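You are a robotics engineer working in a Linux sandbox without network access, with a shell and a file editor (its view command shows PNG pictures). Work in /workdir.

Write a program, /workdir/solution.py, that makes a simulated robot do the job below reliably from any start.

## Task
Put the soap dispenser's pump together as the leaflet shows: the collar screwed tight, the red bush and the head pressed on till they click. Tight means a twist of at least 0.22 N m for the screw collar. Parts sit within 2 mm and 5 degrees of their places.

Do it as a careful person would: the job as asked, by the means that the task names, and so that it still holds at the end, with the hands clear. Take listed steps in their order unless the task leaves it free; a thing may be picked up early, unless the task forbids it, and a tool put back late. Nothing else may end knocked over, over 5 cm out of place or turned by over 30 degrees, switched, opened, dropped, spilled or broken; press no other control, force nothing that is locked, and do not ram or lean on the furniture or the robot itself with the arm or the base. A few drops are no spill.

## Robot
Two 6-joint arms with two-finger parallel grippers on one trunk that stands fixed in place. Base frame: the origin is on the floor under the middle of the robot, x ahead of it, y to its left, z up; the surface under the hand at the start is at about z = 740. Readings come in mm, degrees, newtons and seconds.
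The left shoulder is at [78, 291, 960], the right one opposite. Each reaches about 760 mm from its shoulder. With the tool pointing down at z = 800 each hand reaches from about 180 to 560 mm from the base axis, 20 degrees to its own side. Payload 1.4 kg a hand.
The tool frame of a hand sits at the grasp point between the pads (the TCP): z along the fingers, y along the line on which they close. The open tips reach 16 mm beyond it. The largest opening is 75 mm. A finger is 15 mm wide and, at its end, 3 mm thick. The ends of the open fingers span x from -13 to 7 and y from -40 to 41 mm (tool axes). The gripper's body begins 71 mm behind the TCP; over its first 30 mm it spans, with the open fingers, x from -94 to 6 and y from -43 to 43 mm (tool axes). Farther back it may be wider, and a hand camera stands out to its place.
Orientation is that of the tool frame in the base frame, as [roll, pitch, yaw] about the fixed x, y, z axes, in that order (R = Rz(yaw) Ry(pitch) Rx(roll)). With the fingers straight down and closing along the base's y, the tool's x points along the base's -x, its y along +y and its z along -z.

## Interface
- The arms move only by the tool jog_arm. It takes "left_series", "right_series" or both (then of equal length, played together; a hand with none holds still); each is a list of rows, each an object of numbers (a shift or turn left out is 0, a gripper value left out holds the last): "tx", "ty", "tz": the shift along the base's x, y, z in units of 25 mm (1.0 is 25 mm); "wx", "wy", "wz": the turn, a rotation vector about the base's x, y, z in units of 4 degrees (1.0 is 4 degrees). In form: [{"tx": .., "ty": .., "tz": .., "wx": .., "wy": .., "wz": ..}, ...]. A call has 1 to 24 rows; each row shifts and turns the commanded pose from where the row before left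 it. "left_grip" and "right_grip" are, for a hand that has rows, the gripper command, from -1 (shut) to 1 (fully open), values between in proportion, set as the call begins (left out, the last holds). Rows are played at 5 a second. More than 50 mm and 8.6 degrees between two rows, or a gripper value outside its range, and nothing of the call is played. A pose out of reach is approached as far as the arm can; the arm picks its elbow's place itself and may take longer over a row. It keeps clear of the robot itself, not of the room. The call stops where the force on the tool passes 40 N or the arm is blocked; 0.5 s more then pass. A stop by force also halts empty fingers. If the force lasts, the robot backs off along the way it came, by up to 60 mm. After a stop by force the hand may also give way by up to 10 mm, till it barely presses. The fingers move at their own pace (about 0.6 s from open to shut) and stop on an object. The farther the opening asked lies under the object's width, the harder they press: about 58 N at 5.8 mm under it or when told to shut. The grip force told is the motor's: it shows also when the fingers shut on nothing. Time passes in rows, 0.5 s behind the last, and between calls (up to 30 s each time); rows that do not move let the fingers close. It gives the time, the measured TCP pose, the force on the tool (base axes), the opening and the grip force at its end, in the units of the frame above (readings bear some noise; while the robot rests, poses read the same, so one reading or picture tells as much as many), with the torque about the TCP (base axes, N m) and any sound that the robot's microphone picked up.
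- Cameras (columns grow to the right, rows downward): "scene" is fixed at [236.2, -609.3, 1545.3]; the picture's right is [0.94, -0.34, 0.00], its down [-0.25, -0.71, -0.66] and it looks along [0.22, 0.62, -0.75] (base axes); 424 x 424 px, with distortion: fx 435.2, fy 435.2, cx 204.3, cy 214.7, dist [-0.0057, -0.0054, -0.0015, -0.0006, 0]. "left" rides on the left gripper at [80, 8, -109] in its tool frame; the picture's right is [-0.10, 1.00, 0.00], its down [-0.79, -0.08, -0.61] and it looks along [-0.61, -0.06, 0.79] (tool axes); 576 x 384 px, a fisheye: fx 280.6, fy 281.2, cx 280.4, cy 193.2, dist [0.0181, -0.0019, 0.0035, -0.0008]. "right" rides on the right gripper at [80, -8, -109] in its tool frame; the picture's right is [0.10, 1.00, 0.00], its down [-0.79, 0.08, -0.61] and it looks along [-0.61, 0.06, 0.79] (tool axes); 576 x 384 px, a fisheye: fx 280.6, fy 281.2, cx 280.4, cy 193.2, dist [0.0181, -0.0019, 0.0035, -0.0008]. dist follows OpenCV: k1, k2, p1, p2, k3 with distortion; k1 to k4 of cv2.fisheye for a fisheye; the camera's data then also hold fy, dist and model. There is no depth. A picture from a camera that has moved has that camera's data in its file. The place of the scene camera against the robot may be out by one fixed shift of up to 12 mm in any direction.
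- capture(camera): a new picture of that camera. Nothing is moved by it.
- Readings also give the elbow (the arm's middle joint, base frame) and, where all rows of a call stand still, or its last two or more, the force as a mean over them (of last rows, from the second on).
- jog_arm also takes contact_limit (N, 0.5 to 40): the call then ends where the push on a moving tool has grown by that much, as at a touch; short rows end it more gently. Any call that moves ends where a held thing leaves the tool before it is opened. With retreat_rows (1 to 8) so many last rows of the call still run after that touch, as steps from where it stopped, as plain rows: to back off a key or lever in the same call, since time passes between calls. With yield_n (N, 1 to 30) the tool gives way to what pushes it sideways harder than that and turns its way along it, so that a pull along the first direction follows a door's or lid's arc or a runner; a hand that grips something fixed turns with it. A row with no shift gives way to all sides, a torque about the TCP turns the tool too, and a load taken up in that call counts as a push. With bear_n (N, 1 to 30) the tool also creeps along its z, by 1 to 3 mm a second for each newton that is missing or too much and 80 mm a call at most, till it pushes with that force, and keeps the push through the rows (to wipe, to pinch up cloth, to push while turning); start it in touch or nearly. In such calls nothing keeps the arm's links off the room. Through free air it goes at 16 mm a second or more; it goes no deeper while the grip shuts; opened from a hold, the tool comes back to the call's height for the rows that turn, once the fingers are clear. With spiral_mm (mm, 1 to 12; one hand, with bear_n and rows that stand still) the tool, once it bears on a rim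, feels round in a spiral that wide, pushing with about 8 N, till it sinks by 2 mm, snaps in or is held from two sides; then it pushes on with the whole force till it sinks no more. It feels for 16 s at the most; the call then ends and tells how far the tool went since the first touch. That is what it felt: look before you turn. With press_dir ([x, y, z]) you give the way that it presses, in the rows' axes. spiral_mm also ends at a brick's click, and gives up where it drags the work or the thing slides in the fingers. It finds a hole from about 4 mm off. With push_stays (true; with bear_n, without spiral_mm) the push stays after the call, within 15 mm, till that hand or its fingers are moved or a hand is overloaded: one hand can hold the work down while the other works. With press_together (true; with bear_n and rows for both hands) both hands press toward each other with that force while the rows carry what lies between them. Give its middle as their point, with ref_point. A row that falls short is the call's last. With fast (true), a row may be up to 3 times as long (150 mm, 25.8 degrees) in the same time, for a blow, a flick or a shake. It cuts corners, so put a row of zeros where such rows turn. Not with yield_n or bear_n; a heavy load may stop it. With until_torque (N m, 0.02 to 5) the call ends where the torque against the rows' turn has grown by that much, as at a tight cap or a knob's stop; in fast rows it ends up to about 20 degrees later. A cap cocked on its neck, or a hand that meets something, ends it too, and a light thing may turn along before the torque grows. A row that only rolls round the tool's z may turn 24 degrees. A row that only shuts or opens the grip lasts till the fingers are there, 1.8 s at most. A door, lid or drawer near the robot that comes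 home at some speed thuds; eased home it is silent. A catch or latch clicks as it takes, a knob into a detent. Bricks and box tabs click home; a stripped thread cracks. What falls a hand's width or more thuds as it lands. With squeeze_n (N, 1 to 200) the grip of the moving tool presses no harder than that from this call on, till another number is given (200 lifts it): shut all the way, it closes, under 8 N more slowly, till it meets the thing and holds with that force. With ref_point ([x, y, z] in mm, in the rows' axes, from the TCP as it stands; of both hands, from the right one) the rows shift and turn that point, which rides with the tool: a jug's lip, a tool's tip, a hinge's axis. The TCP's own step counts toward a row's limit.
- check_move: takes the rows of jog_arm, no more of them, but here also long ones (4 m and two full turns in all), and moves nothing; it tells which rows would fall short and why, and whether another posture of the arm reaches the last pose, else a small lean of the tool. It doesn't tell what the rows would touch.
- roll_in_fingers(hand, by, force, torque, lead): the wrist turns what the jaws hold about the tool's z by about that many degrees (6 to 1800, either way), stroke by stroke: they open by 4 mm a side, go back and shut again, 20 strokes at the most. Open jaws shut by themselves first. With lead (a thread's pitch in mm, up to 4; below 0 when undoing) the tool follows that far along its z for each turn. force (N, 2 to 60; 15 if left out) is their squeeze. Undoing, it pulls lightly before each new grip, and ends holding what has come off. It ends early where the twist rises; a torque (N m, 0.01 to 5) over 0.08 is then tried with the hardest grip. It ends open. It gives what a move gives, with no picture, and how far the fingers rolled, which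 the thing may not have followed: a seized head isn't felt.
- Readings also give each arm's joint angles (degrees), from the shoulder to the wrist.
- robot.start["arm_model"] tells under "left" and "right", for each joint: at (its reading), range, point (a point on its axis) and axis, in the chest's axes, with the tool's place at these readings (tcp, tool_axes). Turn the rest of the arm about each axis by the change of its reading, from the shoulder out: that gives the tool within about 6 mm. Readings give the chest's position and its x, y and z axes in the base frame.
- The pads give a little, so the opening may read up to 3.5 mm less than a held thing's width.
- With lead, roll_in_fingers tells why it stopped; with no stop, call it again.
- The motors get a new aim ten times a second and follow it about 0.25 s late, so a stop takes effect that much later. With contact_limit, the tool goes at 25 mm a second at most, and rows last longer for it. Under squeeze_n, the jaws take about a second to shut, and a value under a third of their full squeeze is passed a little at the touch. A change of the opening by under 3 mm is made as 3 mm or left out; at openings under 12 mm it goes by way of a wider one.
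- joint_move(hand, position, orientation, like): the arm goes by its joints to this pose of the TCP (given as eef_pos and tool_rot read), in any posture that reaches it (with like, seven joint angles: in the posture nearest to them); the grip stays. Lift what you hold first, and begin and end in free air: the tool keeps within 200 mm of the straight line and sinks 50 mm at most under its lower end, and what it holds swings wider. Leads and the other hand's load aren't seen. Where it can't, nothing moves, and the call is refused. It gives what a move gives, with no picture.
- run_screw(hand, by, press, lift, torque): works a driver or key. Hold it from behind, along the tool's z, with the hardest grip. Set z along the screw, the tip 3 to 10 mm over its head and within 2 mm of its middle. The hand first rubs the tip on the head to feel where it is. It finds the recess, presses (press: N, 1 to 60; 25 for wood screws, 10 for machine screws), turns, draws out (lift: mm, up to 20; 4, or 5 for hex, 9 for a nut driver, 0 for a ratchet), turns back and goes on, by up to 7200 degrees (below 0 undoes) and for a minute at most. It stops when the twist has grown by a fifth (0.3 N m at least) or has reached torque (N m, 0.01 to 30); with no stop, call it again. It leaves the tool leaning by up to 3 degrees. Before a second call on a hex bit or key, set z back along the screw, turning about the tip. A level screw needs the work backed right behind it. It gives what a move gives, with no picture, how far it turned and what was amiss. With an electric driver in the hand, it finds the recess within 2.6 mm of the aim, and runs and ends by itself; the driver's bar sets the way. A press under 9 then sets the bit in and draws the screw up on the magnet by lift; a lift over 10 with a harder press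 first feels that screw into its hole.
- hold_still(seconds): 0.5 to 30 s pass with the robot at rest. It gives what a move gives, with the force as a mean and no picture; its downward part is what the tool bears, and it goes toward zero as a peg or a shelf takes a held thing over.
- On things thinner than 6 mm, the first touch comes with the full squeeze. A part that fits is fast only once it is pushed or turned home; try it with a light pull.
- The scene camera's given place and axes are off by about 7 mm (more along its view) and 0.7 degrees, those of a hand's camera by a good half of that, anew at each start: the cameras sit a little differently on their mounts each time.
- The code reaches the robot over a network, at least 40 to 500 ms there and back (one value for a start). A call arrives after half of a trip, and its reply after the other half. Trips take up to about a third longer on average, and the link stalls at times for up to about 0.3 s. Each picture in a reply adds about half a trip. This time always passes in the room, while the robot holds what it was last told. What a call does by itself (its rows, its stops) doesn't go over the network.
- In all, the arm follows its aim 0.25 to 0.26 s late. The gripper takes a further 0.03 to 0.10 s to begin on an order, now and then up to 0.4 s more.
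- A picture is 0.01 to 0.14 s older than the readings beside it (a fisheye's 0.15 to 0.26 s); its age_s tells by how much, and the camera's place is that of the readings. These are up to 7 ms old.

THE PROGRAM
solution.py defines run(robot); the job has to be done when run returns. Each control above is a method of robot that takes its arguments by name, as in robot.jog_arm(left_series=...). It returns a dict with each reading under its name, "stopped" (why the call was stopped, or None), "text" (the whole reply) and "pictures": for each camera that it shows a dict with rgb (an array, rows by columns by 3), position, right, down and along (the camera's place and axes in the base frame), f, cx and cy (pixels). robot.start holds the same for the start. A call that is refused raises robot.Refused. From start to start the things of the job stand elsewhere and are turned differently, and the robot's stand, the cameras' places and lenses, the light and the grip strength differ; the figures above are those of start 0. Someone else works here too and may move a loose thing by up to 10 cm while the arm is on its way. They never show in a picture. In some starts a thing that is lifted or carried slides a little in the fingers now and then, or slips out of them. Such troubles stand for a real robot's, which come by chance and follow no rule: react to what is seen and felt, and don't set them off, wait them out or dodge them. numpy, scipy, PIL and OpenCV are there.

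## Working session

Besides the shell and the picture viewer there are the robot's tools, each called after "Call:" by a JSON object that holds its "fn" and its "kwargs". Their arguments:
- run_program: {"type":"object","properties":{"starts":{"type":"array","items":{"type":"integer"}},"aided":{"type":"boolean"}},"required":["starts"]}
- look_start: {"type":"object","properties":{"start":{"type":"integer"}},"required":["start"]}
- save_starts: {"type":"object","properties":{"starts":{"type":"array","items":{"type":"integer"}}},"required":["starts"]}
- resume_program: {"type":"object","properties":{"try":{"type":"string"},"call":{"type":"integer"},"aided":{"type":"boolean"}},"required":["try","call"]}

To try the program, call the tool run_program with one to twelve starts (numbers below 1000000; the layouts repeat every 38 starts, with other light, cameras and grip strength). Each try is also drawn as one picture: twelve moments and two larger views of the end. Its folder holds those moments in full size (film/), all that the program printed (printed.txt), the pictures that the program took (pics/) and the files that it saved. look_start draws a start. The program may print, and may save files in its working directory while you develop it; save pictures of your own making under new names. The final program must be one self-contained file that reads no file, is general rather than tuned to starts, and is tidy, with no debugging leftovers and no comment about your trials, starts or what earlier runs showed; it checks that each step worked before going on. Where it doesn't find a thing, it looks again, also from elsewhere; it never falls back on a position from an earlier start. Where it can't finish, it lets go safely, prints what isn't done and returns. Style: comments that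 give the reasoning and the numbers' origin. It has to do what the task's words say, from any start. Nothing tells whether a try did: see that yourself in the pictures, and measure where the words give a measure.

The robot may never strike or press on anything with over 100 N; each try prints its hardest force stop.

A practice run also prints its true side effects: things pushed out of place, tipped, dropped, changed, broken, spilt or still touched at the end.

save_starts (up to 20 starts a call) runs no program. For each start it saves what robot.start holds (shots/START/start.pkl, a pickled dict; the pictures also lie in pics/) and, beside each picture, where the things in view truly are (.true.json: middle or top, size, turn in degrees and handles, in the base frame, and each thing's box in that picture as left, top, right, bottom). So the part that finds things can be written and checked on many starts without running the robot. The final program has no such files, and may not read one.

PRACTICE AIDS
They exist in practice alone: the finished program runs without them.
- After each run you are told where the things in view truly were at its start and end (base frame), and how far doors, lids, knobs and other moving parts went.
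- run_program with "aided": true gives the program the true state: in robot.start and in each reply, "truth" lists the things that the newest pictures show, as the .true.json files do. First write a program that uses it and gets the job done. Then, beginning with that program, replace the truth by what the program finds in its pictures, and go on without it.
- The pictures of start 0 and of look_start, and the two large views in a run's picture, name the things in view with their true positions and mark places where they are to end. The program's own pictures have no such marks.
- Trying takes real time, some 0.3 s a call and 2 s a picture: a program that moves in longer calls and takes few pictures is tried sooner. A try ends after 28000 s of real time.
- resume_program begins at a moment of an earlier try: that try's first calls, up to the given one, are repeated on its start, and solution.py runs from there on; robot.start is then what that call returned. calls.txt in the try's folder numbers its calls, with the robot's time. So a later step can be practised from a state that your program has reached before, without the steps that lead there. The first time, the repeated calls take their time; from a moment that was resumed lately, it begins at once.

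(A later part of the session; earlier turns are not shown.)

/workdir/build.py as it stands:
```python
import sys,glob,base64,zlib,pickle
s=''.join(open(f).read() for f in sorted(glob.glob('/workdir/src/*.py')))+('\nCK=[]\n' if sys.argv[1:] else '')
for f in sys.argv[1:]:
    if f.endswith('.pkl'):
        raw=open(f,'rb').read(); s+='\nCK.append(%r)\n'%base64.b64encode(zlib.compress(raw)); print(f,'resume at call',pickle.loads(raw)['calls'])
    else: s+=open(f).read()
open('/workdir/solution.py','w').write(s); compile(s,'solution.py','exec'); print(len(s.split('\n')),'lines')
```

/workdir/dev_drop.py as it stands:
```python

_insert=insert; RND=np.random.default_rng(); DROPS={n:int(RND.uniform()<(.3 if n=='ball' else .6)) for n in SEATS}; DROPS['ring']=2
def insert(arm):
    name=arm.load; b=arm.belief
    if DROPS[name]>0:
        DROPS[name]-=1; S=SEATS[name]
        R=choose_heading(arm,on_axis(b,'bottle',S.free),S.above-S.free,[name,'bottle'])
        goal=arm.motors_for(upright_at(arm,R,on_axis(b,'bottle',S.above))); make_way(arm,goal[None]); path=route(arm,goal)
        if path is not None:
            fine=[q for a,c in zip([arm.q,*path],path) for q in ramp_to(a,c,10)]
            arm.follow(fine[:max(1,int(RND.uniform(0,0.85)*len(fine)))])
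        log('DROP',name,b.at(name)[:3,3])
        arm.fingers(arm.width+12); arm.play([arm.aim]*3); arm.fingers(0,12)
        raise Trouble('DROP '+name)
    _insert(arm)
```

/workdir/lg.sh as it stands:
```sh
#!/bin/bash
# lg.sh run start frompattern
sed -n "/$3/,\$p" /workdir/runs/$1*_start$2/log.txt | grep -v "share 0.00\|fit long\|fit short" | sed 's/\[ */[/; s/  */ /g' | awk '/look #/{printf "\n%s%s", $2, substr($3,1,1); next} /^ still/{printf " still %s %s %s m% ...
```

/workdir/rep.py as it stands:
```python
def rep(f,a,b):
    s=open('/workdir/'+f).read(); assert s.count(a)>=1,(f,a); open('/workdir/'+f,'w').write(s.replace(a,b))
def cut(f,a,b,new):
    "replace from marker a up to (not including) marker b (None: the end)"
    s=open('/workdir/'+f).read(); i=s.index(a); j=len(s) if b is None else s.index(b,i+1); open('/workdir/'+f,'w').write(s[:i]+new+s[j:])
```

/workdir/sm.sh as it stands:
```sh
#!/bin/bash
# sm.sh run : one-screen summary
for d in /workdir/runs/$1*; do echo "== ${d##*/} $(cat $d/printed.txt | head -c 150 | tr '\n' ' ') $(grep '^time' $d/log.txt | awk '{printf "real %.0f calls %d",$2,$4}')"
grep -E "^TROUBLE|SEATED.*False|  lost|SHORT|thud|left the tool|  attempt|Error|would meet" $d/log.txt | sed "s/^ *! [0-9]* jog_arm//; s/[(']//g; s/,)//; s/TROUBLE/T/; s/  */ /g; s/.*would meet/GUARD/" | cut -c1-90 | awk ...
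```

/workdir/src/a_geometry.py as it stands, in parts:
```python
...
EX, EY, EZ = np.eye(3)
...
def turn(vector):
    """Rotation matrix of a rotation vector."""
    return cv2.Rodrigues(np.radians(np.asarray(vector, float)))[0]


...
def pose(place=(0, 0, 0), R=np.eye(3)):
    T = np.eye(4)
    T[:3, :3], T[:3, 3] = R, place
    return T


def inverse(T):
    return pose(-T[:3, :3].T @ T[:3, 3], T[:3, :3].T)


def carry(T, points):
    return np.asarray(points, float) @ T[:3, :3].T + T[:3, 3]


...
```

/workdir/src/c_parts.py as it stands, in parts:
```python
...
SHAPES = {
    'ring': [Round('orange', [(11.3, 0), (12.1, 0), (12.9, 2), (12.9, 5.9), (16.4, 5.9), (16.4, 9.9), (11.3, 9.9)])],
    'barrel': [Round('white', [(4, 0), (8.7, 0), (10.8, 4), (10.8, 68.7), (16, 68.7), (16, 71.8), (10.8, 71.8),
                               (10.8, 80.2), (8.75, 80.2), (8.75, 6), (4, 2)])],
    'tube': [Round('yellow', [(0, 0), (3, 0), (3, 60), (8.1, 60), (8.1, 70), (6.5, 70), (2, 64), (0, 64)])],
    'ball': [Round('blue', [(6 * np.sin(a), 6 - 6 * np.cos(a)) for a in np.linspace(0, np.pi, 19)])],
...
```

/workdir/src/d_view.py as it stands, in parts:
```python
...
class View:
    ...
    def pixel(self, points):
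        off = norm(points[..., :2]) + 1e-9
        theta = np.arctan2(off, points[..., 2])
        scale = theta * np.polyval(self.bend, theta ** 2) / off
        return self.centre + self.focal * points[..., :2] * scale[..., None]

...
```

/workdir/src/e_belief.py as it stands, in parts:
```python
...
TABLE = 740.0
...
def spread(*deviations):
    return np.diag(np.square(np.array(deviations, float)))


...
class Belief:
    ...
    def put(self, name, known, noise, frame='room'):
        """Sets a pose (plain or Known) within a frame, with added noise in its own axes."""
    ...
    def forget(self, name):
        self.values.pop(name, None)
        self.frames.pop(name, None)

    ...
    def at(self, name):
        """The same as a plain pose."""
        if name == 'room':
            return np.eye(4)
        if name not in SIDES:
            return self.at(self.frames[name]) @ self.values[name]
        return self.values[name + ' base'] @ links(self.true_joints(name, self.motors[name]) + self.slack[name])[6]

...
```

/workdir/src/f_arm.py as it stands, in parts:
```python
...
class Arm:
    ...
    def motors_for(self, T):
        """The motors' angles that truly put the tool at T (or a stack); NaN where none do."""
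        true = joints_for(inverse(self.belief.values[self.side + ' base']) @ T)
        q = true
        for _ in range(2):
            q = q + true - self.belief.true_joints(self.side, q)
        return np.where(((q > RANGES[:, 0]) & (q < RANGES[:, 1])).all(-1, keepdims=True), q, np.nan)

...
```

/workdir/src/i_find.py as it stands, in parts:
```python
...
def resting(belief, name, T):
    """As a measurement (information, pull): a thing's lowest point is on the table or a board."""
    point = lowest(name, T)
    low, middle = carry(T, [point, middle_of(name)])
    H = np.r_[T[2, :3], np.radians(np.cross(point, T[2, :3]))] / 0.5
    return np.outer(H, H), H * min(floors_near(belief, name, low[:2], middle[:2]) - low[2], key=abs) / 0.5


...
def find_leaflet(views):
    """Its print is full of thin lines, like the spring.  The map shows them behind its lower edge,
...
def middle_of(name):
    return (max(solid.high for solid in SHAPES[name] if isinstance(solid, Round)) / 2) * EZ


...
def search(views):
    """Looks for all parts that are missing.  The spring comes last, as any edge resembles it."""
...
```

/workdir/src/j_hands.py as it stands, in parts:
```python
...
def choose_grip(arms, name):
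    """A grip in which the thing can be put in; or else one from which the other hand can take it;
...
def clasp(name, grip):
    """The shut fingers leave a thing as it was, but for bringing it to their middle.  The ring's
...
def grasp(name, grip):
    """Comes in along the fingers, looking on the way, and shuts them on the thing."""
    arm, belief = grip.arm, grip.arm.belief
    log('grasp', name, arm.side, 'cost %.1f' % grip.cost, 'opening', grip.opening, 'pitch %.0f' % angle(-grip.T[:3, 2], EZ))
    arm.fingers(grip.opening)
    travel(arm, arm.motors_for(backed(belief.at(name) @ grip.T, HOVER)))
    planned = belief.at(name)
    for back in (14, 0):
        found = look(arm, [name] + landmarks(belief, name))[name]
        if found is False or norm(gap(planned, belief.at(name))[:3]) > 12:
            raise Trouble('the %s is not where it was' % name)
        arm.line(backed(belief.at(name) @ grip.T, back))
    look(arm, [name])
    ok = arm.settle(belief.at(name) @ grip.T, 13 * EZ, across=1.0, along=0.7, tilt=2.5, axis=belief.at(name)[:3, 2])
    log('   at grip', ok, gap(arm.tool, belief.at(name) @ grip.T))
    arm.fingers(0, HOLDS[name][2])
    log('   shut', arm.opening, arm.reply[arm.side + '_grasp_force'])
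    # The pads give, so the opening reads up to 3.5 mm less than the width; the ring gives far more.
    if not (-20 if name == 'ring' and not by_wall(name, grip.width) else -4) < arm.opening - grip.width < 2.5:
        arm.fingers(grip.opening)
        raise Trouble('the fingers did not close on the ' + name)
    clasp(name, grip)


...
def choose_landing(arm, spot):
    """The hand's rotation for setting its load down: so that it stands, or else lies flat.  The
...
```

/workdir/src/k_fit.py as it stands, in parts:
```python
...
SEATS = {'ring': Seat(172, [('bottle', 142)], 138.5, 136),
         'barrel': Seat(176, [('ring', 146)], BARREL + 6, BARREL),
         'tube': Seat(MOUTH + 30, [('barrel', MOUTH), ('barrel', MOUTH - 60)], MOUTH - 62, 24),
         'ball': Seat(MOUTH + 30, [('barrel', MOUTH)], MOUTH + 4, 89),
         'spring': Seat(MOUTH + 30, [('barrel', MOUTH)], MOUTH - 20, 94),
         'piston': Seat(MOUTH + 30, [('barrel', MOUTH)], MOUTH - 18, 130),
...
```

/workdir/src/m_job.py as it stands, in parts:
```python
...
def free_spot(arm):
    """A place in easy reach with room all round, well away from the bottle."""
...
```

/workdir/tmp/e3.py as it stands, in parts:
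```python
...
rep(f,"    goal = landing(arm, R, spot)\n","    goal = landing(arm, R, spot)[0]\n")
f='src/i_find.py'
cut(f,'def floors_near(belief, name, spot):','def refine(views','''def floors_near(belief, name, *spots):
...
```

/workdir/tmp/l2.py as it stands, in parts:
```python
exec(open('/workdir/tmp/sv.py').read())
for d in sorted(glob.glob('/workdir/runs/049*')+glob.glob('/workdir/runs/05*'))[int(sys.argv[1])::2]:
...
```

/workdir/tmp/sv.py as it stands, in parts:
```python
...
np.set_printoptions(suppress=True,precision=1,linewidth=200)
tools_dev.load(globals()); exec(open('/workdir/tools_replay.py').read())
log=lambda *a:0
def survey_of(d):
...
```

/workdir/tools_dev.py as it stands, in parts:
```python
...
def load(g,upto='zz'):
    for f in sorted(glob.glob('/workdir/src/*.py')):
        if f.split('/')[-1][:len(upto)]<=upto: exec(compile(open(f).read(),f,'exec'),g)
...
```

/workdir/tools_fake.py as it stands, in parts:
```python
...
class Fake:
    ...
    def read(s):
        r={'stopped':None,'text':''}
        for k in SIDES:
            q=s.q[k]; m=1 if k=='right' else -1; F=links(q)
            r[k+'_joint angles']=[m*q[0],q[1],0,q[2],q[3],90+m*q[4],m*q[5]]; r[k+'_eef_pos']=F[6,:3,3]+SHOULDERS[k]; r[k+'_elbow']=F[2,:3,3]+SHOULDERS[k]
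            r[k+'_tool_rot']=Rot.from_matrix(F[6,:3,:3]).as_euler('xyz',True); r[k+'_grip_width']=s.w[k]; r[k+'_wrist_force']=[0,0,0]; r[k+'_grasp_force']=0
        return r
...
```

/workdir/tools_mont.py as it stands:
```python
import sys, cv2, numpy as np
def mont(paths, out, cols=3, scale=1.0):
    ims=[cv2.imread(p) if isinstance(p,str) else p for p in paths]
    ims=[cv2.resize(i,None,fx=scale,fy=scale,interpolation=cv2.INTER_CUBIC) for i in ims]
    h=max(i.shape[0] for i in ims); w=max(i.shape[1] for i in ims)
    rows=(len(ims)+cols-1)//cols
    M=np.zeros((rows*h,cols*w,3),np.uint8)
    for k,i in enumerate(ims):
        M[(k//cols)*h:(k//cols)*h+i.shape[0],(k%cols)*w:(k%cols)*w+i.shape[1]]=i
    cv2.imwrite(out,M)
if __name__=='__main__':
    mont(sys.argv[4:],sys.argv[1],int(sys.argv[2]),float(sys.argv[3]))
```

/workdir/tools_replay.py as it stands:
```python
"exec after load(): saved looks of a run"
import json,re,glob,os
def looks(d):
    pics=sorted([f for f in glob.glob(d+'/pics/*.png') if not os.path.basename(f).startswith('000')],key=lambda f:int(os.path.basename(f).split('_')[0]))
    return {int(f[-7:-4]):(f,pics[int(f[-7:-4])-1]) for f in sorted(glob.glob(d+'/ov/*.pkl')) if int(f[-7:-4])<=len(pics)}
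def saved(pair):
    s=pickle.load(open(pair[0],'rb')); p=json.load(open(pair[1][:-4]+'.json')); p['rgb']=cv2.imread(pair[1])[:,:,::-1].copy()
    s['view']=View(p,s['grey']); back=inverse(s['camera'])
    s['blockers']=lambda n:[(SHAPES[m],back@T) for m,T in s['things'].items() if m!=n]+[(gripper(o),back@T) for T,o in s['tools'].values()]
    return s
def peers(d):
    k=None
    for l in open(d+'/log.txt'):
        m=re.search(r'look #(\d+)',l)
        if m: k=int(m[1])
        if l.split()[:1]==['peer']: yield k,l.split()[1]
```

```bash
cd /workdir; python3 - <<'EOF'
from rep import *
rep('src/i_find.py',"carry(T, [point, middle_of(name)])","carry(T, [point, SHAPES[name][0].middle])")
EOF
cat > tmp/l3.py <<'EOF'
exec(open('/workdir/tmp/sv.py').read())
for d in sys.argv[1:]:
    b,arms,views,truth=survey_of(d); t0=time.time()
    for n in ('leaflet','bottle',*SEATS): b.forget(n)
    b.put('leaflet', find_leaflet(views), spread(5, 10, 0.1, 0.1, 0.1, 2)); search(views)
    print(d[-8:],[(n,(carry(b.at(n),middle_of(n))-truth[n]['centre']).round().astype(int).tolist()) if n in b.values else n for n in ('bottle',*SEATS) if n in truth],'%.0fs'%(time.time()-t0))
    # ring upside down: what would be chosen?
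    log=print
    for spot in ((300,250),(236,-82),(520,-100)):
        b.put('ring',pose((*spot,TABLE+9.9),turn(180*EX)),spread(1,1,1,1,1,1)); g=choose_grip(arms,'ring'); a=g.arm
        print(a.side,'cost %.1f'%g.cost,g.width,g.opening,'tool z',(b.at('ring')@g.T)[:3,2].round(2),'x',(b.at('ring')@g.T)[:3,0].round(2))
        keep=b.motors[a.side]; b.motors[a.side]=a.motors_for(b.at('ring')@g.T); clasp('ring',g); choose_landing(a,free_spot(a)); a.load=None; b.motors[a.side]=keep
    log=lambda *a:0
EOF
export OMP_NUM_THREADS=1; python3 tmp/l3.py runs/052_start131
```

```text
start131 [('bottle', [1, 4, 0]), ('ring', [1, 2, 0]), ('barrel', [-1, 4, 0]), ('tube', [5, 1, -2]), ('ball', [0, 2, 0]), ('spring', [8, 3, -8]), ('piston', [5, 2, 0]), ('bush', [0, 4, 1]), ('collar', [5, -1, 0]), ('head', [1, 17, 0])] 23s
right cost 3.5 25.8 39.8 tool z [ 0.2  0.7 -0.6] x [-0.2 -0.6 -0.8]
   landing -54 tilt 76 drop 32
left cost 4.9 25.8 39.8 tool z [-0.2 -0.7 -0.6] x [ 0.2  0.6 -0.8]
   landing -57 tilt 73 drop 39
left cost 3.5 25.8 39.8 tool z [ 0.5 -0.5 -0.6] x [-0.5  0.5 -0.8]
   landing -57 tilt 73 drop 39
```

```bash
cd /workdir; rm -rf runs/053_start20*/pics; python3 build.py dev_hooks.py dev_drop.py dev_run.py
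```

```text
2767 lines
```

Call:
{"fn": "run_program", "kwargs": {"starts": [200,201,202,203,204,205,206,207], "aided": true}}

```text
start 200: the program ran to its end; ended at 1440 s after 878 calls; force stops 0; side effects: none; picture: runs/054_start200/film.png
truly, at the start (base frame, mm): soap dispenser middle [456.0, 7.0, 811.0], turned 126.0 degrees; seal ring middle [373.0, -322.0, 754.0], turned 79.0 degrees; pump barrel middle [370.0, 263.0, 780.0], turned -23.0 degrees; dip tube middle [419.0, -358.0, 789.0], turned -96.0 degrees; pump spring middle [538.0, -299.0, 758.0], turned -84.0 degrees; pump piston middle [426.0, -294.0, 785.0], turned -96.0 degrees; guide bush middle [428.0, 377.0, 747.0], turned -164.0 degrees; screw collar middle [496.0, -180.0, 759.0], turned -87.0 degrees; pump head middle [350.0, 38.0, 753.0], turned -101.0 degrees; drying board middle [431.0, 213.0, 771.0], turned -95.0 degrees; drying board middle [432.0, -230.0, 777.0], turned -96.0 degrees
truly, at the end (base frame, mm): soap dispenser middle [334.0, -51.0, 811.0], turned 132.0 degrees; pump barrel middle [334.0, -51.0, 858.0], turned 172.0 degrees; pump piston middle [333.0, -51.0, 903.0], turned -65.0 degrees; guide bush middle [334.0, -51.0, 900.0], turned 127.0 degrees; screw collar middle [334.0, -51.0, 880.0], turned -47.0 degrees; pump head middle [320.0, -50.0, 937.0], turned -95.0 degrees; drying board middle [434.0, -231.0, 777.0], turned -95.0 degrees; drying board middle [431.0, 213.0, 771.0], turned -95.0 degrees
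The pump is put together.

start 201: the program ran to its end; ended at 2106 s after 1220 calls; force stops 0; side effects: none; picture: runs/054_start201/film.png
truly, at the start (base frame, mm): soap dispenser middle [395.0, -52.0, 811.0], turned -170.0 degrees; seal ring middle [597.0, -441.0, 745.0], turned 37.0 degrees; pump barrel middle [647.0, 138.0, 780.0], turned 159.0 degrees; dip tube middle [554.0, -344.0, 789.0], turned -92.0 degrees; valve ball middle [641.0, 210.0, 746.0], turned 26.0 degrees; pump spring middle [476.0, -100.0, 758.0], turned 11.0 degrees; pump piston middle [556.0, -280.0, 785.0], turned -92.0 degrees; guide bush middle [647.0, 278.0, 747.0], turned -141.0 degrees; screw collar middle [452.0, -246.0, 751.0], turned -88.0 degrees; pump head middle [448.0, 136.0, 762.0], turned 3.0 degrees; drying board middle [486.0, 144.0, 771.0], turned -59.0 degrees
truly, at the end (base frame, mm): soap dispenser middle [351.0, -6.0, 811.0], turned -163.0 degrees; pump barrel middle [351.0, -6.0, 858.0], turned 113.0 degrees; pump piston middle [350.0, -6.0, 903.0], turned -169.0 degrees; guide bush middle [351.0, -6.0, 900.0], turned -55.0 degrees; screw collar middle [351.0, -6.0, 880.0], turned 88.0 degrees; pump head middle [363.0, -9.0, 937.0], turned 75.0 degrees; drying board middle [486.0, 144.0, 771.0], turned -59.0 degrees; drying board middle [558.0, -216.0, 777.0], turned -92.0 degrees
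The pump is put together.

start 202: the program ran to its end; ended at 2451 s after 1405 calls; force stops 0; side effects: none; picture: runs/054_start202/film.png
truly, at the start (base frame, mm): soap dispenser middle [434.0, -225.0, 811.0], turned 63.0 degrees; seal ring middle [430.0, -341.0, 745.0], turned 134.0 degrees; pump barrel middle [577.0, 334.0, 753.0], turned 173.0 degrees; dip tube middle [602.0, -415.0, 789.0], turned -79.0 degrees; valve ball middle [598.0, 323.0, 746.0], turned 120.0 degrees; pump spring middle [550.0, -150.0, 770.0], turned 44.0 degrees; pump piston middle [589.0, -353.0, 785.0], turned -79.0 degrees; guide bush middle [454.0, 19.0, 747.0], turned -62.0 degrees; screw collar middle [464.0, 160.0, 751.0], turned 85.0 degrees; pump head middle [480.0, 91.0, 753.0], turned 1.0 degrees; drying board middle [555.0, 150.0, 771.0], turned -90.0 degrees; drying board middle [577.0, -290.0, 777.0], turned -79.0 degrees
truly, at the end (base frame, mm): soap dispenser middle [360.0, -1.0, 811.0], turned 97.0 degrees; seal ring middle [359.0, -1.0, 881.0], turned 6.0 degrees; pump barrel middle [359.0, -1.0, 858.0], turned 136.0 degrees; pump spring middle [487.0, -117.0, 748.0], turned 127.0 degrees; pump piston middle [357.0, -1.0, 874.0], turned -17.0 degrees; guide bush middle [454.0, 19.0, 747.0], turned -62.0 degrees; screw collar middle [464.0, 160.0, 751.0], turned 85.0 degrees; pump head middle [480.0, 91.0, 753.0], turned 1.0 degrees; drying board middle [576.0, -290.0, 777.0], turned -79.0 degrees; drying board middle [555.0, 150.0, 771.0], turned -90.0 degrees
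Gave up, as the piston is not to be found.  Not done: put the piston in; put the bush in; put the collar in; screw the collar tight; put the head in.

start 203: the program ran to its end; ended at 480 s after 234 calls; force stops 0; side effects: none; picture: runs/054_start203/film.png
truly, at the start (base frame, mm): soap dispenser middle [432.0, 34.0, 811.0], turned 10.0 degrees; seal ring middle [555.0, 111.0, 745.0], turned 18.0 degrees; pump barrel middle [547.0, 370.0, 780.0], turned -112.0 degrees; dip tube middle [421.0, -309.0, 789.0], turned -81.0 degrees; valve ball middle [554.0, 214.0, 746.0], turned -44.0 degrees; pump spring middle [557.0, -221.0, 758.0], turned 101.0 degrees; pump piston middle [410.0, -246.0, 785.0], turned -81.0 degrees; guide bush middle [419.0, 329.0, 747.0], turned 23.0 degrees; screw collar middle [336.0, -26.0, 759.0], turned 82.0 degrees; pump head middle [314.0, 309.0, 753.0], turned 37.0 degrees; drying board middle [361.0, 274.0, 771.0], turned -92.0 degrees; drying board middle [400.0, -182.0, 777.0], turned -81.0 degrees
truly, at the end (base frame, mm): soap dispenser middle [385.0, 54.0, 811.0], turned 4.0 degrees; seal ring middle [419.0, 158.0, 745.0], turned 74.0 degrees; pump barrel middle [547.0, 370.0, 780.0], turned -112.0 degrees; dip tube middle [421.0, -309.0, 789.0], turned -81.0 degrees; valve ball middle [554.0, 214.0, 746.0], turned -44.0 degrees; pump spring middle [557.0, -221.0, 758.0], turned 101.0 degrees; pump piston middle [410.0, -246.0, 785.0], turned -81.0 degrees; guide bush middle [419.0, 329.0, 747.0], turned 23.0 degrees; screw collar middle [336.0, -26.0, 759.0], turned 82.0 degrees; pump head middle [314.0, 309.0, 753.0], turned 37.0 degrees; drying board middle [361.0, 274.0, 771.0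], turned -92.0 degrees; drying board middle [400.0, -182.0, 777.0], turned -81.0 degrees
Gave up, as the ring is not where it was.  Not done: put the ring in; put the barrel in; put the tube in; put the ball in; put the spring in; put the piston in; put the bush in; put the collar in; screw the collar tight; put the head in.

start 204: the program ran to its end; ended at 416 s after 166 calls; force stops 0; side effects: none; picture: runs/054_start204/film.png
truly, at the start (base frame, mm): soap dispenser middle [532.0, -76.0, 811.0], turned 1.0 degrees; seal ring middle [449.0, -166.0, 751.0], turned 132.0 degrees; pump barrel middle [560.0, 131.0, 753.0], turned 85.0 degrees; dip tube middle [432.0, -459.0, 789.0], turned -83.0 degrees; pump spring middle [526.0, -494.0, 758.0], turned -123.0 degrees; pump piston middle [424.0, -395.0, 785.0], turned -83.0 degrees; guide bush middle [527.0, -6.0, 747.0], turned -54.0 degrees; screw collar middle [358.0, 76.0, 751.0], turned -21.0 degrees; pump head middle [375.0, -101.0, 753.0], turned -133.0 degrees; drying board middle [451.0, 102.0, 771.0], turned -92.0 degrees; drying board middle [416.0, -332.0, 777.0], turned -83.0 degrees
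truly, at the end (base frame, mm): soap dispenser middle [333.0, -8.0, 811.0], turned 31.0 degrees; seal ring middle [356.0, 65.0, 745.0], turned -118.0 degrees; pump barrel middle [560.0, 131.0, 753.0], turned 85.0 degrees; dip tube middle [432.0, -459.0, 789.0], turned -83.0 degrees; valve ball middle [542.0, 19.0, 746.0], turned -9.0 degrees; pump spring middle [526.0, -494.0, 758.0], turned -123.0 degrees; pump piston middle [424.0, -396.0, 785.0], turned -83.0 degrees; guide bush middle [527.0, -6.0, 747.0], turned -54.0 degrees; screw collar middle [353.0, 103.0, 751.0], turned -25.0 degrees; pump head middle [458.0, -56.0, 753.0], turned -153.0 degrees; drying board middle [416.0, -332.0, 777.0], turned -83.0 degrees; drying board middle [451.0, 102.0, 771.0], turned -92.0 degrees
Gave up, as no hand can get at the ring.  Not done: put the ring in; put the barrel in; put the tube in; put the ball in; put the spring in; put the piston in; put the bush in; put the collar in; screw the collar tight; put the head in.

start 205: the program ran to its end; ended at 1628 s after 813 calls; force stops 0; side effects: none; picture: runs/054_start205/film.png
truly, at the start (base frame, mm): soap dispenser middle [389.0, 11.0, 811.0], turned 179.0 degrees; seal ring middle [408.0, -60.0, 745.0], turned -7.0 degrees; pump barrel middle [425.0, 91.0, 780.0], turned -37.0 degrees; dip tube middle [584.0, -309.0, 789.0], turned -83.0 degrees; pump spring middle [423.0, -152.0, 758.0], turned 13.0 degrees; pump piston middle [576.0, -245.0, 785.0], turned -83.0 degrees; guide bush middle [478.0, 438.0, 747.0], turned 82.0 degrees; screw collar middle [513.0, -261.0, 757.0], turned -179.0 degrees; pump head middle [582.0, 368.0, 753.0], turned 6.0 degrees; drying board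 middle [569.0, -181.0, 777.0], turned -83.0 degrees; drying board middle [505.0, 250.0, 771.0], turned -90.0 degrees
truly, at the end (base frame, mm): 
Gave up, as the bush is not to be found.  Not done: put the bush in; put the collar in; screw the collar tight; put the head in.

start 206: the program ran to its end; ended at 1873 s after 1038 calls; force stops 0; side effects: none; picture: runs/054_start206/film.png
truly, at the start (base frame, mm): soap dispenser middle [532.0, 15.0, 811.0], turned -86.0 degrees; seal ring middle [415.0, -35.0, 745.0], turned -110.0 degrees; pump barrel middle [460.0, 367.0, 780.0], turned 98.0 degrees; dip tube middle [460.0, -398.0, 789.0], turned -90.0 degrees; valve ball middle [367.0, 272.0, 746.0], turned 18.0 degrees; pump spring middle [534.0, -378.0, 758.0], turned -132.0 degrees; pump piston middle [461.0, -334.0, 785.0], turned -90.0 degrees; guide bush middle [366.0, -207.0, 747.0], turned -112.0 degrees; screw collar middle [498.0, -209.0, 763.0], turned 11.0 degrees; pump head middle [378.0, 24.0, 753.0], turned -91.0 degrees; drying board middle [455.0, 200.0, 771.0], turned -90.0 degrees; drying board middle [461.0, -270.0, 777.0], turned -90.0 degrees
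truly, at the end (base frame, mm): soap dispenser middle [328.0, -52.0, 811.0], turned -72.0 degrees; pump barrel middle [327.0, -52.0, 858.0], turned 165.0 degrees; pump piston middle [326.0, -52.0, 903.0], turned -44.0 degrees; guide bush middle [327.0, -52.0, 900.0], turned -97.0 degrees; screw collar middle [328.0, -52.0, 880.0], turned 26.0 degrees; pump head middle [330.0, -39.0, 937.0], turned 164.0 degrees; drying board middle [460.0, -270.0, 777.0], turned -90.0 degrees; drying board middle [455.0, 200.0, 771.0], turned -90.0 degrees
The pump is put together.

start 207: the program ran to its end; ended at 532 s after 225 calls; force stops 0; side effects: none; picture: runs/054_start207/film.png
truly, at the start (base frame, mm): soap dispenser middle [665.0, 121.0, 811.0], turned 171.0 degrees; seal ring middle [545.0, -71.0, 745.0], turned -108.0 degrees; pump barrel middle [574.0, 306.0, 780.0], turned 30.0 degrees; dip tube middle [436.0, -361.0, 789.0], turned -89.0 degrees; valve ball middle [416.0, 261.0, 746.0], turned 103.0 degrees; pump spring middle [398.0, -238.0, 770.0], turned 34.0 degrees; pump piston middle [435.0, -297.0, 785.0], turned -89.0 degrees; guide bush middle [577.0, 89.0, 747.0], turned 138.0 degrees; screw collar middle [365.0, -419.0, 751.0], turned -32.0 degrees; pump head middle [492.0, 336.0, 753.0], turned -2.0 degrees; drying board middle [505.0, 150.0, 771.0], turned -90.0 degrees; drying board middle [434.0, -233.0, 777.0], turned -89.0 degrees
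truly, at the end (base frame, mm): soap dispenser middle [351.0, -6.0, 811.0], turned 140.0 degrees; seal ring middle [396.0, 9.0, 745.0], turned 134.0 degrees; pump barrel middle [574.0, 306.0, 780.0], turned 30.0 degrees; dip tube middle [436.0, -361.0, 789.0], turned -89.0 degrees; valve ball middle [416.0, 261.0, 746.0], turned 103.0 degrees; pump spring middle [398.0, -238.0, 770.0], turned 34.0 degrees; pump piston middle [435.0, -297.0, 785.0], turned -89.0 degrees; guide bush middle [577.0, 89.0, 747.0], turned 138.0 degrees; screw collar middle [365.0, -419.0, 751.0], turned -32.0 degrees; pump head middle [492.0, 336.0, 753.0], turned -2.0 degrees; drying board middle [434.0, -233.0, 777.0], turned -89.0 degrees; drying board middle [505.0, 150.0, 771.0], turned -90.0 degrees
Gave up, as no hand can get at the ring.  Not done: put the ring in; put the barrel in; put the tube in; put the ball in; put the spring in; put the piston in; put the bush in; put the collar in; screw the collar tight; put the head in.
```

```bash
cd /workdir; ./sm.sh 054 16; grep -h "^DROP" runs/054*/log.txt | awk '{print $2}' | sort | uniq -c | tr '\n' ' '
```

```text
== 054_start200 The pump is put together.  real 1688 calls 878
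   2x  None | heard: thud
   2x T ring DROP ring
   2x  lost ring 0.0
   2x SEATED ring False
   1x T barrel DROP barrel
   1x  lost barrel 0.0
   1x SEATED barrel False
   1x  stopped in row 3 left hand): the held thing left the tool; the commanded pose is now the 
   1x T ) stopped in row 3 left hand): the held thing left the tool
== 054_start201 The pump is put together.  real 2033 calls 1220
   5x  None | heard: thud
   2x T ring DROP ring
   2x  lost ring 0.0
   2x SEATED ring False
   1x T barrel DROP barrel
   1x  lost barrel 0.0
   1x SEATED barrel False
   1x T ball DROP ball
   1x  lost ball 0.0
   1x SEATED ball False
   1x T piston DROP piston
   1x  lost piston 0.4
   1x SEATED piston False
   1x T bush DROP bush
   1x  lost bush 0.0
   1x SEATED bush False
== 054_start202 Gave up, as the piston is not to be found.  Not done: put the piston in; put the bush in; put the collar in; screw the collar tight; put the head in.  real 1722 calls 1405
   2x  None | heard: thud
   2x T ring DROP ring
   2x  lost ring 0.0
   2x SEATED ring False
   1x T spring DROP spring
   1x  lost spring 0.0
   1x T piston the piston is not where it was
   1x T piston DROP piston
   1x  lost piston 0.0
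   6x SEATED piston False
   7x T piston the piston is not to be found
== 054_start203 Gave up, as the ring is not where it was.  Not done: put the ring in; put the barrel in; put the tube in; put the ball in; put the spring in; put the  real 476 calls 234
   1x  None | heard: thud
   1x T ring DROP ring
   1x  lost ring 0.0
   1x SEATED ring False
   9x T ring the ring is not where it was
== 054_start204 Gave up, as no hand can get at the ring.  Not done: put the ring in; put the barrel in; put the tube in; put the ball in; put the spring in; put the p real 536 calls 166
   1x  None | heard: thud
   1x T ring DROP ring
   1x  lost ring 0.0
   1x SEATED ring False
   9x T ring no hand can get at the ring
== 054_start205 Gave up, as the bush is not to be found.  Not done: put the bush in; put the collar in; screw the collar tight; put the head in.  real 1261 calls 813
   1x T ring the ring is not where it was
   5x  None | heard: thud
   2x T ring DROP ring
   2x  lost ring 0.0
   2x SEATED ring False
   1x T spring DROP spring
   1x  lost spring 0.0
   1x SEATED spring False
   1x T piston DROP piston
   1x  lost piston 0.0
   1x T bush DROP bush
   1x  lost bush 0.0
   1x SEATED bush False
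   8x T bush the fingers did not close on the bush
   1x T bush the bush is not to be found
== 054_start206 The pump is put together.  real 1642 calls 1038
   6x  None | heard: thud
   2x T ring DROP ring
   1x  lost ring 0.0
   4x SEATED ring False
   1x  lost ring 1.1
   1x T barrel DROP barrel
   1x  lost barrel 0.0
   1x SEATED barrel False
   1x T ball DROP ball
   1x  lost ball 0.0
   1x SEATED ball False
   1x T spring DROP spring
   1x  lost spring 0.0
   1x SEATED spring False
   1x T piston DROP piston
   1x  lost piston 0.0
== 054_start207 Gave up, as no hand can get at the ring.  Not done: put the ring in; put the barrel in; put the tube in; put the ball in; put the spring in; put the p real 535 calls 225
   1x  None | heard: thud
   2x T ring DROP ring
   2x  lost ring 0.0
   2x SEATED ring False
   8x T ring no hand can get at the ring
      2 ball       3 barrel       2 bush       2 collar       2 head       4 piston      14 ring       3 spring 
```

```bash
cd /workdir; for s in 203 204 207; do echo "=== $s"; ./lg.sh 054 $s "^DROP" 160 | grep -v "^#[0-9]*[lr] bottle [0-9]* [0-9.]* s[0-9.]*;$\|^#[0-9]*[lr]$\|^ try" | head -$([ $s = 207 ] && echo 42 || echo 22); done
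```

```text
=== 203

DROP ring [433.04 96.44 892.55]
 ! 78 jog_arm None | heard: thud
TROUBLE ('ring',) DROP ring
 lost ring 0.0
 seated ring [False, False] [ 0. -0. 136.83] tilt 0.0
SEATED ring False
 bottle belief [370.43 49.45 811.11] tilt 0.0 sd [1.17 1.17 0.41] truth [385.0, 54.0, 811.0] 0 [740.0, 882.0]
 search ring 0.87 [405.3 154.05 750. ] 179.0
 locate ring 2 0.90
#44l ring 302 0.91 s1.1;
 ring belief [405.27 153.83 744.82] tilt 180.0 sd [1.12 1.04 0.45] truth [419.0, 158.0, 745.0] 180 [740.0, 750.0]
grasp ring left cost 4.3 opening 39.8 pitch 130
#45l ring 29 0.75 s2.6; ring* 29 0.81 s2.5; ring* 30 0.71 s1.9; bottle 411 0.94 s0.7;
#46l ring 46 0.14 s1.9; ring* 46 0.14 s1.7; ring* 47 0.14 s1.3; bottle 382 0.95 s0.6;
TROUBLE ('ring',) the ring is not where it was
 locate ring 2 0.93
#48l ring 297 0.93 s1.5;
 ring belief [405.96 153.75 744.91] tilt 180.0 sd [1.01 0.97 0.45] truth [419.0, 158.0, 745.0] 180 [740.0, 750.0]
grasp ring left cost 4.6 opening 39.8 pitch 130
#49l ring 84 0.52 s1.2; ring* 84 0.47 s1.4; ring* 84 0.51 s1.3; bottle 410 0.94 s0.6;
#50l ring 70 0.31 s2.4; ring* 70 0.26 s2.3; ring* 68 0.22 s2.1; bottle 420 0.96 s1.5;
=== 204

DROP ring [376.74 36.2 907.48]
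 ! 77 jog_arm None | heard: thud
TROUBLE ('ring',) DROP ring
 lost ring 0.0
 seated ring [None, False] [ 0. 0. 136.83] tilt 0.1
SEATED ring False
 bottle belief [342.78 -10.16 811.69] tilt 0.1 sd [1.23 1.2 0.34] truth [333.0, -8.0, 811.0] 0 [740.0, 882.0]
 search ring 0.73 [364.78 63.33 740.06] 1.0
 locate ring 2 0.80
#44l ring 39 0.23 s1.7; ring* 40 0.25 s1.7; ring* 31 0.24 s0.5;
 ring belief [366.07 63.43 744.92] tilt 180.0 sd [2. 2. 0.49] truth [356.0, 65.0, 745.0] 180 [740.0, 750.0]
TROUBLE ('ring',) no hand can get at the ring
 locate ring 2 0.81
#46l ring 36 0.32 s1.0; ring* 30 0.22 s0.9; ring* 31 0.25 s0.4;
 ring belief [365.98 63.22 744.91] tilt 180.0 sd [2. 2. 0.49] truth [356.0, 65.0, 745.0] 180 [740.0, 750.0]
TROUBLE ('ring',) no hand can get at the ring
 locate ring 2 0.82
#48l ring 31 0.29 s0.3; ring* 33 0.26 s0.3; ring* 30 0.30 s0.3;
 ring belief [366.06 62.96 744.91] tilt 180.0 sd [2. 2. 0.49] truth [356.0, 65.0, 745.0] 180 [740.0, 750.0]
TROUBLE ('ring',) no hand can get at the ring
 locate ring 2 0.82
=== 207

DROP ring [404.33 -12. 899.07]
 ! 77 jog_arm None | heard: thud
TROUBLE ('ring',) DROP ring
 lost ring 0.0
 seated ring [False, False] [ 0. -0. 136.83] tilt 0.0
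SEATED ring False
 bottle belief [353.46 -2.03 811.26] tilt 0.0 sd [1.23 1.28 0.43] truth [351.0, -6.0, 811.0] 0 [740.0, 882.0]
 search ring 0.89 [410.28 -10.42 740.04] 0.0
#43r bottle 143 0.72 s2.0; bottle* 139 0.72 s1.5; bottle* 137 0.72 s1.2;
#44r bottle 136 0.60 s2.0; bottle* 136 0.59 s1.7; bottle* 133 0.57 s1.5;
 locate ring 2 0.91
#44r ring 232 0.99 s1.2;
 ring belief [410.08 -10.74 745.02] tilt 0.1 sd [1.04 1.07 0.45] truth [409.0, -14.0, 745.0] 0 [740.0, 750.0]
grasp ring left cost 3.9 opening 21 pitch 5
#45l ring 64 0.72 s1.7; ring* 63 0.73 s1.2; ring* 65 0.70 s1.0; bottle 371 0.94 s1.5;
#46l ring 60 0.82 s1.2; bottle 278 0.87 s1.5;
#47l ring 65 0.71 s1.2; ring* 66 0.70 s0.5; ring* 67 0.71 s0.1;
 at grip True [-0.41 0.08 -0.36 -0.09 0.19 -1.49]
 shut 6.2 36.7
#48l ring 63 0.69 s2.5; ring* 66 0.68 s2.0; ring* 67 0.68 s1.0;
 swing ring 60 0.81 False [2.45 -2.19 1.01 -2.59 -0.21 4.43]
 in hand ring lean 4 tips 5.4 opening 5.9 [1.51 -12.91 20.87]
DROP ring [411.48 -20.57 794.08]
TROUBLE ('ring',) DROP ring
 lost ring 0.0
 seated ring [False, False] [ 0.01 -0. 136.83] tilt 0.1
SEATED ring False
 bottle belief [352.7 -2.4 811.91] tilt 0.1 sd [1.02 1.1 0.26] truth [351.0, -6.0, 811.0] 0 [740.0, 882.0]
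 search ring 0.81 [396.83 11.69 749.88] 180.0
#63l bottle 184 0.67 s1.5; bottle* 182 0.65 s1.6; bottle* 179 0.62 s2.2;
#64r bottle 151 0.59 s3.2; bottle* 143 0.64 s2.6; bottle* 148 0.67 s2.0;
 locate ring 2 0.87
#64r ring 322 0.84 s1.5;
 ring belief [396.09 12.58 745.08] tilt 180.0 sd [0.93 1. 0.45] truth [396.0, 9.0, 745.0] 180 [740.0, 750.0]
TROUBLE ('ring',) no hand can get at the ring
#65l bottle 176 0.67 s1.2; bottle* 175 0.63 s0.8; bottle* 172 0.56 s1.3;
#66r bottle 162 0.61 s1.5; bottle* 160 0.64 s1.9; bottle* 161 0.62 s1.2;
 locate ring 2 0.84
#66r ring 326 0.81 s1.4;
 ring belief [396.38 12.43 745.07] tilt 180.0 sd [0.85 0.93 0.45] truth [396.0, 9.0, 745.0] 180 [740.0, 750.0]
TROUBLE ('ring',) no hand can get at the ring
```

```bash
cd /workdir; python3 -c "
import tools_mont,glob
def pic(r,n):
    import os
    p=sorted([f for f in glob.glob('runs/054_start%d/pics/*.png'%r) if not os.path.basename(f).startswith('000')],key=lambda f:int(os.path.basename(f).split('_')[0]))
    return p[n-1]
tools_mont.mont([pic(203,45),pic(203,46),pic(204,43),pic(204,44),pic(207,63),pic(207,64)],'tmp/m.png',3,0.85)"
```

```text
(no output)
```

View /workdir/tmp/m.png

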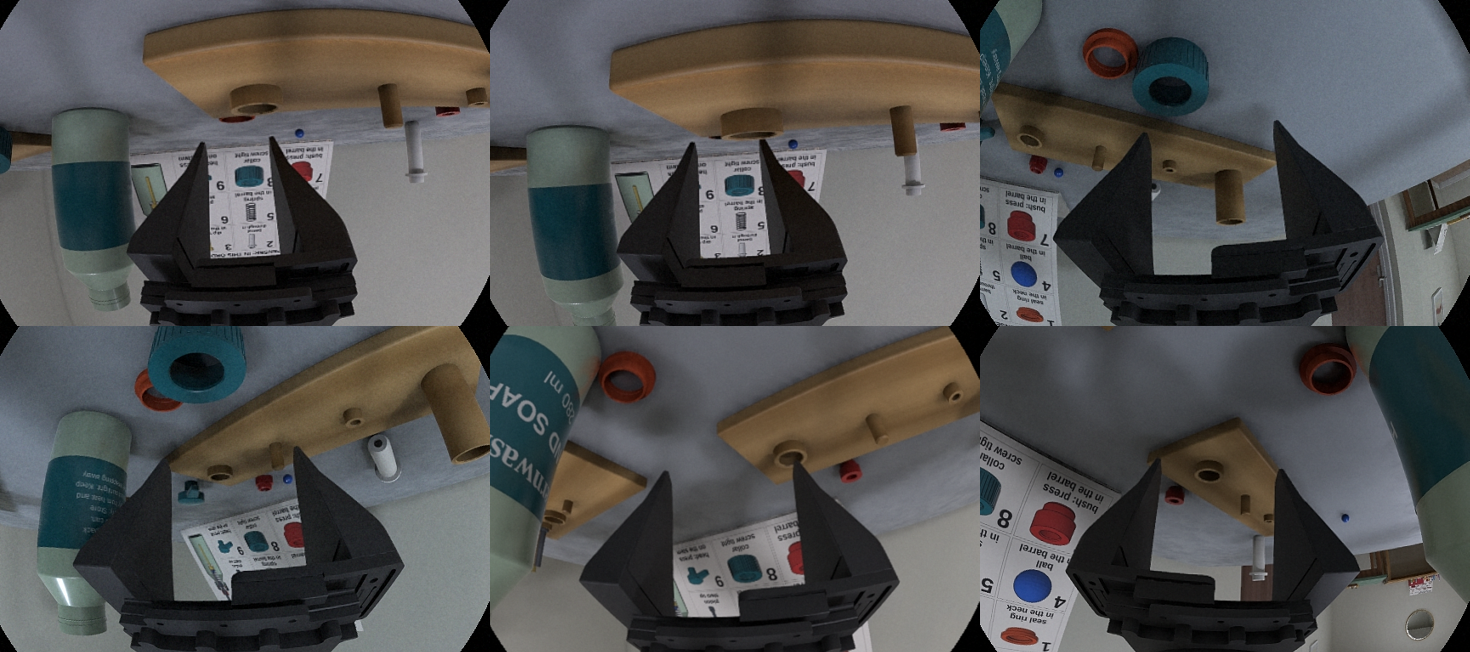

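```bash
cd /workdir; F='^#[0-9]*[lr] bottle [0-9]* [0-9.]* s[0-9.]*;$\|^#[0-9]*[lr]$\|^ try'; ./lg.sh 054 202 "^DROP spring" 160 | grep -v "$F" | head -52; echo ======; ./lg.sh 054 205 "^DROP bush" 160 | grep -v "$F" | head -30
```

```text
DROP spring [502.25 -99.39 816.86]
TROUBLE ('spring',) DROP spring
 lost spring 0.0
#156l bottle 183 1.00 s1.9; spring 16 0.12 s0.0;
 seated spring [False, None] [ -0.1 0.6 137.8] tilt 0.3
#158l barrel 120 1.00 s3.5; bottle 112 0.91 s1.1;
 peer spring 0.04 12.145243 18.924164 43.647213
SEATED spring True
 spring belief [352.15 1.34 853.39] tilt 0.1 sd [0.98 1. 0.58] truth [487.0, -117.0, 748.0] 90 [738.0, 759.0]
 bottle belief [352.13 0.85 812.39] tilt 0.1 sd [0.83 0.88 0.29] truth [360.0, -1.0, 811.0] 0 [740.0, 882.0]
CHECKPOINT piston call 452 real 703 cpu 126
 locate piston 2 0.80
#160r piston 177 0.76 s2.3;
 piston belief [588.75 -356.62 785.74] tilt 0.2 sd [1.11 1.09 0.49] truth [588.0, -353.0, 785.0] 0 [752.0, 819.0]
grasp piston right cost 3.6 opening 23 pitch 25
#161r piston 162 0.23 s2.9; piston* 160 0.34 s2.2; piston* 166 0.46 s3.2;
TROUBLE ('piston',) the piston is not where it was
 locate piston 2 0.84
#163r piston 181 0.89 s1.1;
 piston belief [584.27 -354.81 785.65] tilt 1.0 sd [1.05 0.99 0.46] truth [588.0, -353.0, 785.0] 0 [752.0, 819.0]
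grasp piston right cost 3.5 opening 23 pitch 25
#164r piston 152 0.69 s2.3; piston* 150 0.85 s4.8; piston* 153 0.88 s2.0;
#165r piston 174 0.82 s4.2; piston* 173 0.82 s2.3;
#166r piston 179 0.89 s0.5;
 at grip True [-0.41 -0. 0.52 -0.17 0.25 -0.73]
 shut 8.2 35.1
#167r piston 180 0.77 s2.2;
 in hand piston lean 25 tips 52.1 opening 8.2 [26.21 -0.15 63.7 ]
DROP piston [571.24 -328.98 785.38]
TROUBLE ('piston',) DROP piston
 lost piston 0.0
#168l bottle 181 1.01 s1.0; piston 39 0.34 s1.3; piston* 40 0.38 s1.8; piston* 37 0.30 s1.5;
 seated piston [False, None] [ -0.18 0.5 133.27] tilt 0.1
SEATED piston False
 bottle belief [351.82 1.05 812.41] tilt 0.1 sd [0.81 0.85 0.29] truth [360.0, -1.0, 811.0] 0 [740.0, 882.0]
 search piston 0.88 [574.84 -328.84 752.2 ] 0.0
 locate piston 2 0.72
#184r bottle 81 0.72 s1.3; bottle* 89 1.03 s3.1;
 locate piston 2 0.80
#185r piston 199 0.87 s1.2;
 piston belief [578.29 -329.34 785.71] tilt 0.2 sd [0.89 1.03 0.47] truth [580.0, -327.0, 785.0] 0 [752.0, 819.0]
grasp piston right cost 2.8 opening 23 pitch 15
#186r piston 150 0.92 s5.0; piston* 166 0.93 s2.8;
#187r piston 176 0.93 s1.8;
#188r piston 193 0.93 s1.5;
 at grip True [0.6 0.04 0.44 0.09 0.15 -1.85]
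 shut 8.3 33.4
#189r piston 170 0.78 s0.7;
 in hand piston lean 15 tips 50.1 opening 8.3 [14.68 -0.18 64.93]
#191r still piston 0.72 0.78 m0.22;
#192l piston 119 0.95 s3.1;
======

DROP bush [437.82 175.58 896.39]
 ! 538 jog_arm None | heard: thud
TROUBLE ('bush',) DROP bush
 lost bush 0.0
 seated bush [None, False] [ -0.94 -0.15 153.27] tilt 0.1
SEATED bush False
 bottle belief [351.71 11.03 812.16] tilt 0.1 sd [0.55 0.57 0.18] truth [349.0, 13.0, 811.0] 0 [740.0, 882.0]
 search bush 0.85 [207.97 240.66 755.31] 180.0
 locate bush 2 0.56
 locate bush 2 0.81
#217l bush 193 0.82 s1.3;
 bush belief [208.9 238.94 747.48] tilt 180.0 sd [0.78 0.86 0.46] truth [206.0, 242.0, 747.0] 180 [740.0, 755.0]
grasp bush left cost 1.6 opening 30 pitch 140
#218l bush 191 0.86 s4.9; bush* 196 0.84 s2.2; bottle 135 1.08 s1.3;
#219l bush 207 0.71 s3.3; bush* 207 0.70 s3.2; bush* 208 0.73 s2.9; bottle 58 1.09 s1.4;
#220l bush 223 0.56 s1.1; bush* 222 0.55 s0.9; bush* 223 0.52 s0.9;
 at grip True [-0.81 -0.2 -0.38 -0.1 0.02 -0.52]
 shut 19.6 31.2
TROUBLE ('bush',) the fingers did not close on the bush
 locate bush 2 0.52
 search bush 0.86 [206.84 240.82 755.43] 179.0
 locate bush 2 0.78
#236l bush 194 0.82 s0.6;
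 bush belief [206.95 239.19 747.66] tilt 180.0 sd [0.71 0.83 0.45] truth [205.0, 242.0, 747.0] 180 [740.0, 755.0]
grasp bush left cost 1.6 opening 30 pitch 140
#237l bush 190 0.81 s3.2; bottle 138 1.01 s1.3;
#238l bush 199 0.74 s4.1; bush* 213 0.75 s1.8; bush* 206 0.78 s3.8; bottle 57 1.12 s1.3;
#239l bush 227 0.56 s2.3; bush* 229 0.54 s1.4; bush* 228 0.56 s2.2;
 at grip True [0.17 -0.59 0.05 0.8 -0.03 -0.7 ]
```

```bash
cd /workdir; cat > tmp/p9.py <<'EOF'
import sys; sys.path.insert(0,'/workdir')
import numpy as np, tools_dev, pickle, cv2, itertools
tools_dev.load(globals()); exec(open('/workdir/tools_replay.py').read())
tiles=[]
for d in sorted(glob.glob('/workdir/runs/05[24]*')):
    L=looks(d); vals=[l.split() for l in open(d+'/log.txt') if l.split()[:1]==['peer']]
    for (k,name),v in zip(peers(d),vals):
        if name=='tube' or k not in L or (name=='ball' and '052' in d): continue
        s=saved(L[k]); B=s['things']['barrel']; c=s['view'].pixel(carry(inverse(s['camera']),carry(B,[[0,0,16.4]])))[0]
        im=cv2.getRectSubPix(s['view'].rgb.astype(np.float32),(36,36),tuple(map(float,c)))
        im=cv2.resize((255*np.clip(im[:,:,::-1]/90,0,1)**.7).astype(np.uint8),(190,190),interpolation=cv2.INTER_CUBIC)
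        cv2.putText(im,'%s %s %.0f %.0f %.0f'%(d[-3:].lstrip('t'),name[:3],*map(float,v[3:6])),(2,12),cv2.FONT_HERSHEY_SIMPLEX,.45,(0,255,255),1,cv2.LINE_AA); tiles.append(im)
while len(tiles)%8: tiles.append(0*tiles[0])
cv2.imwrite('/workdir/tmp/m.png',np.vstack([np.hstack(tiles[i:i+8]) for i in range(0,len(tiles),8)]))
EOF
python3 tmp/p9.py
```

```text
(no output)
```

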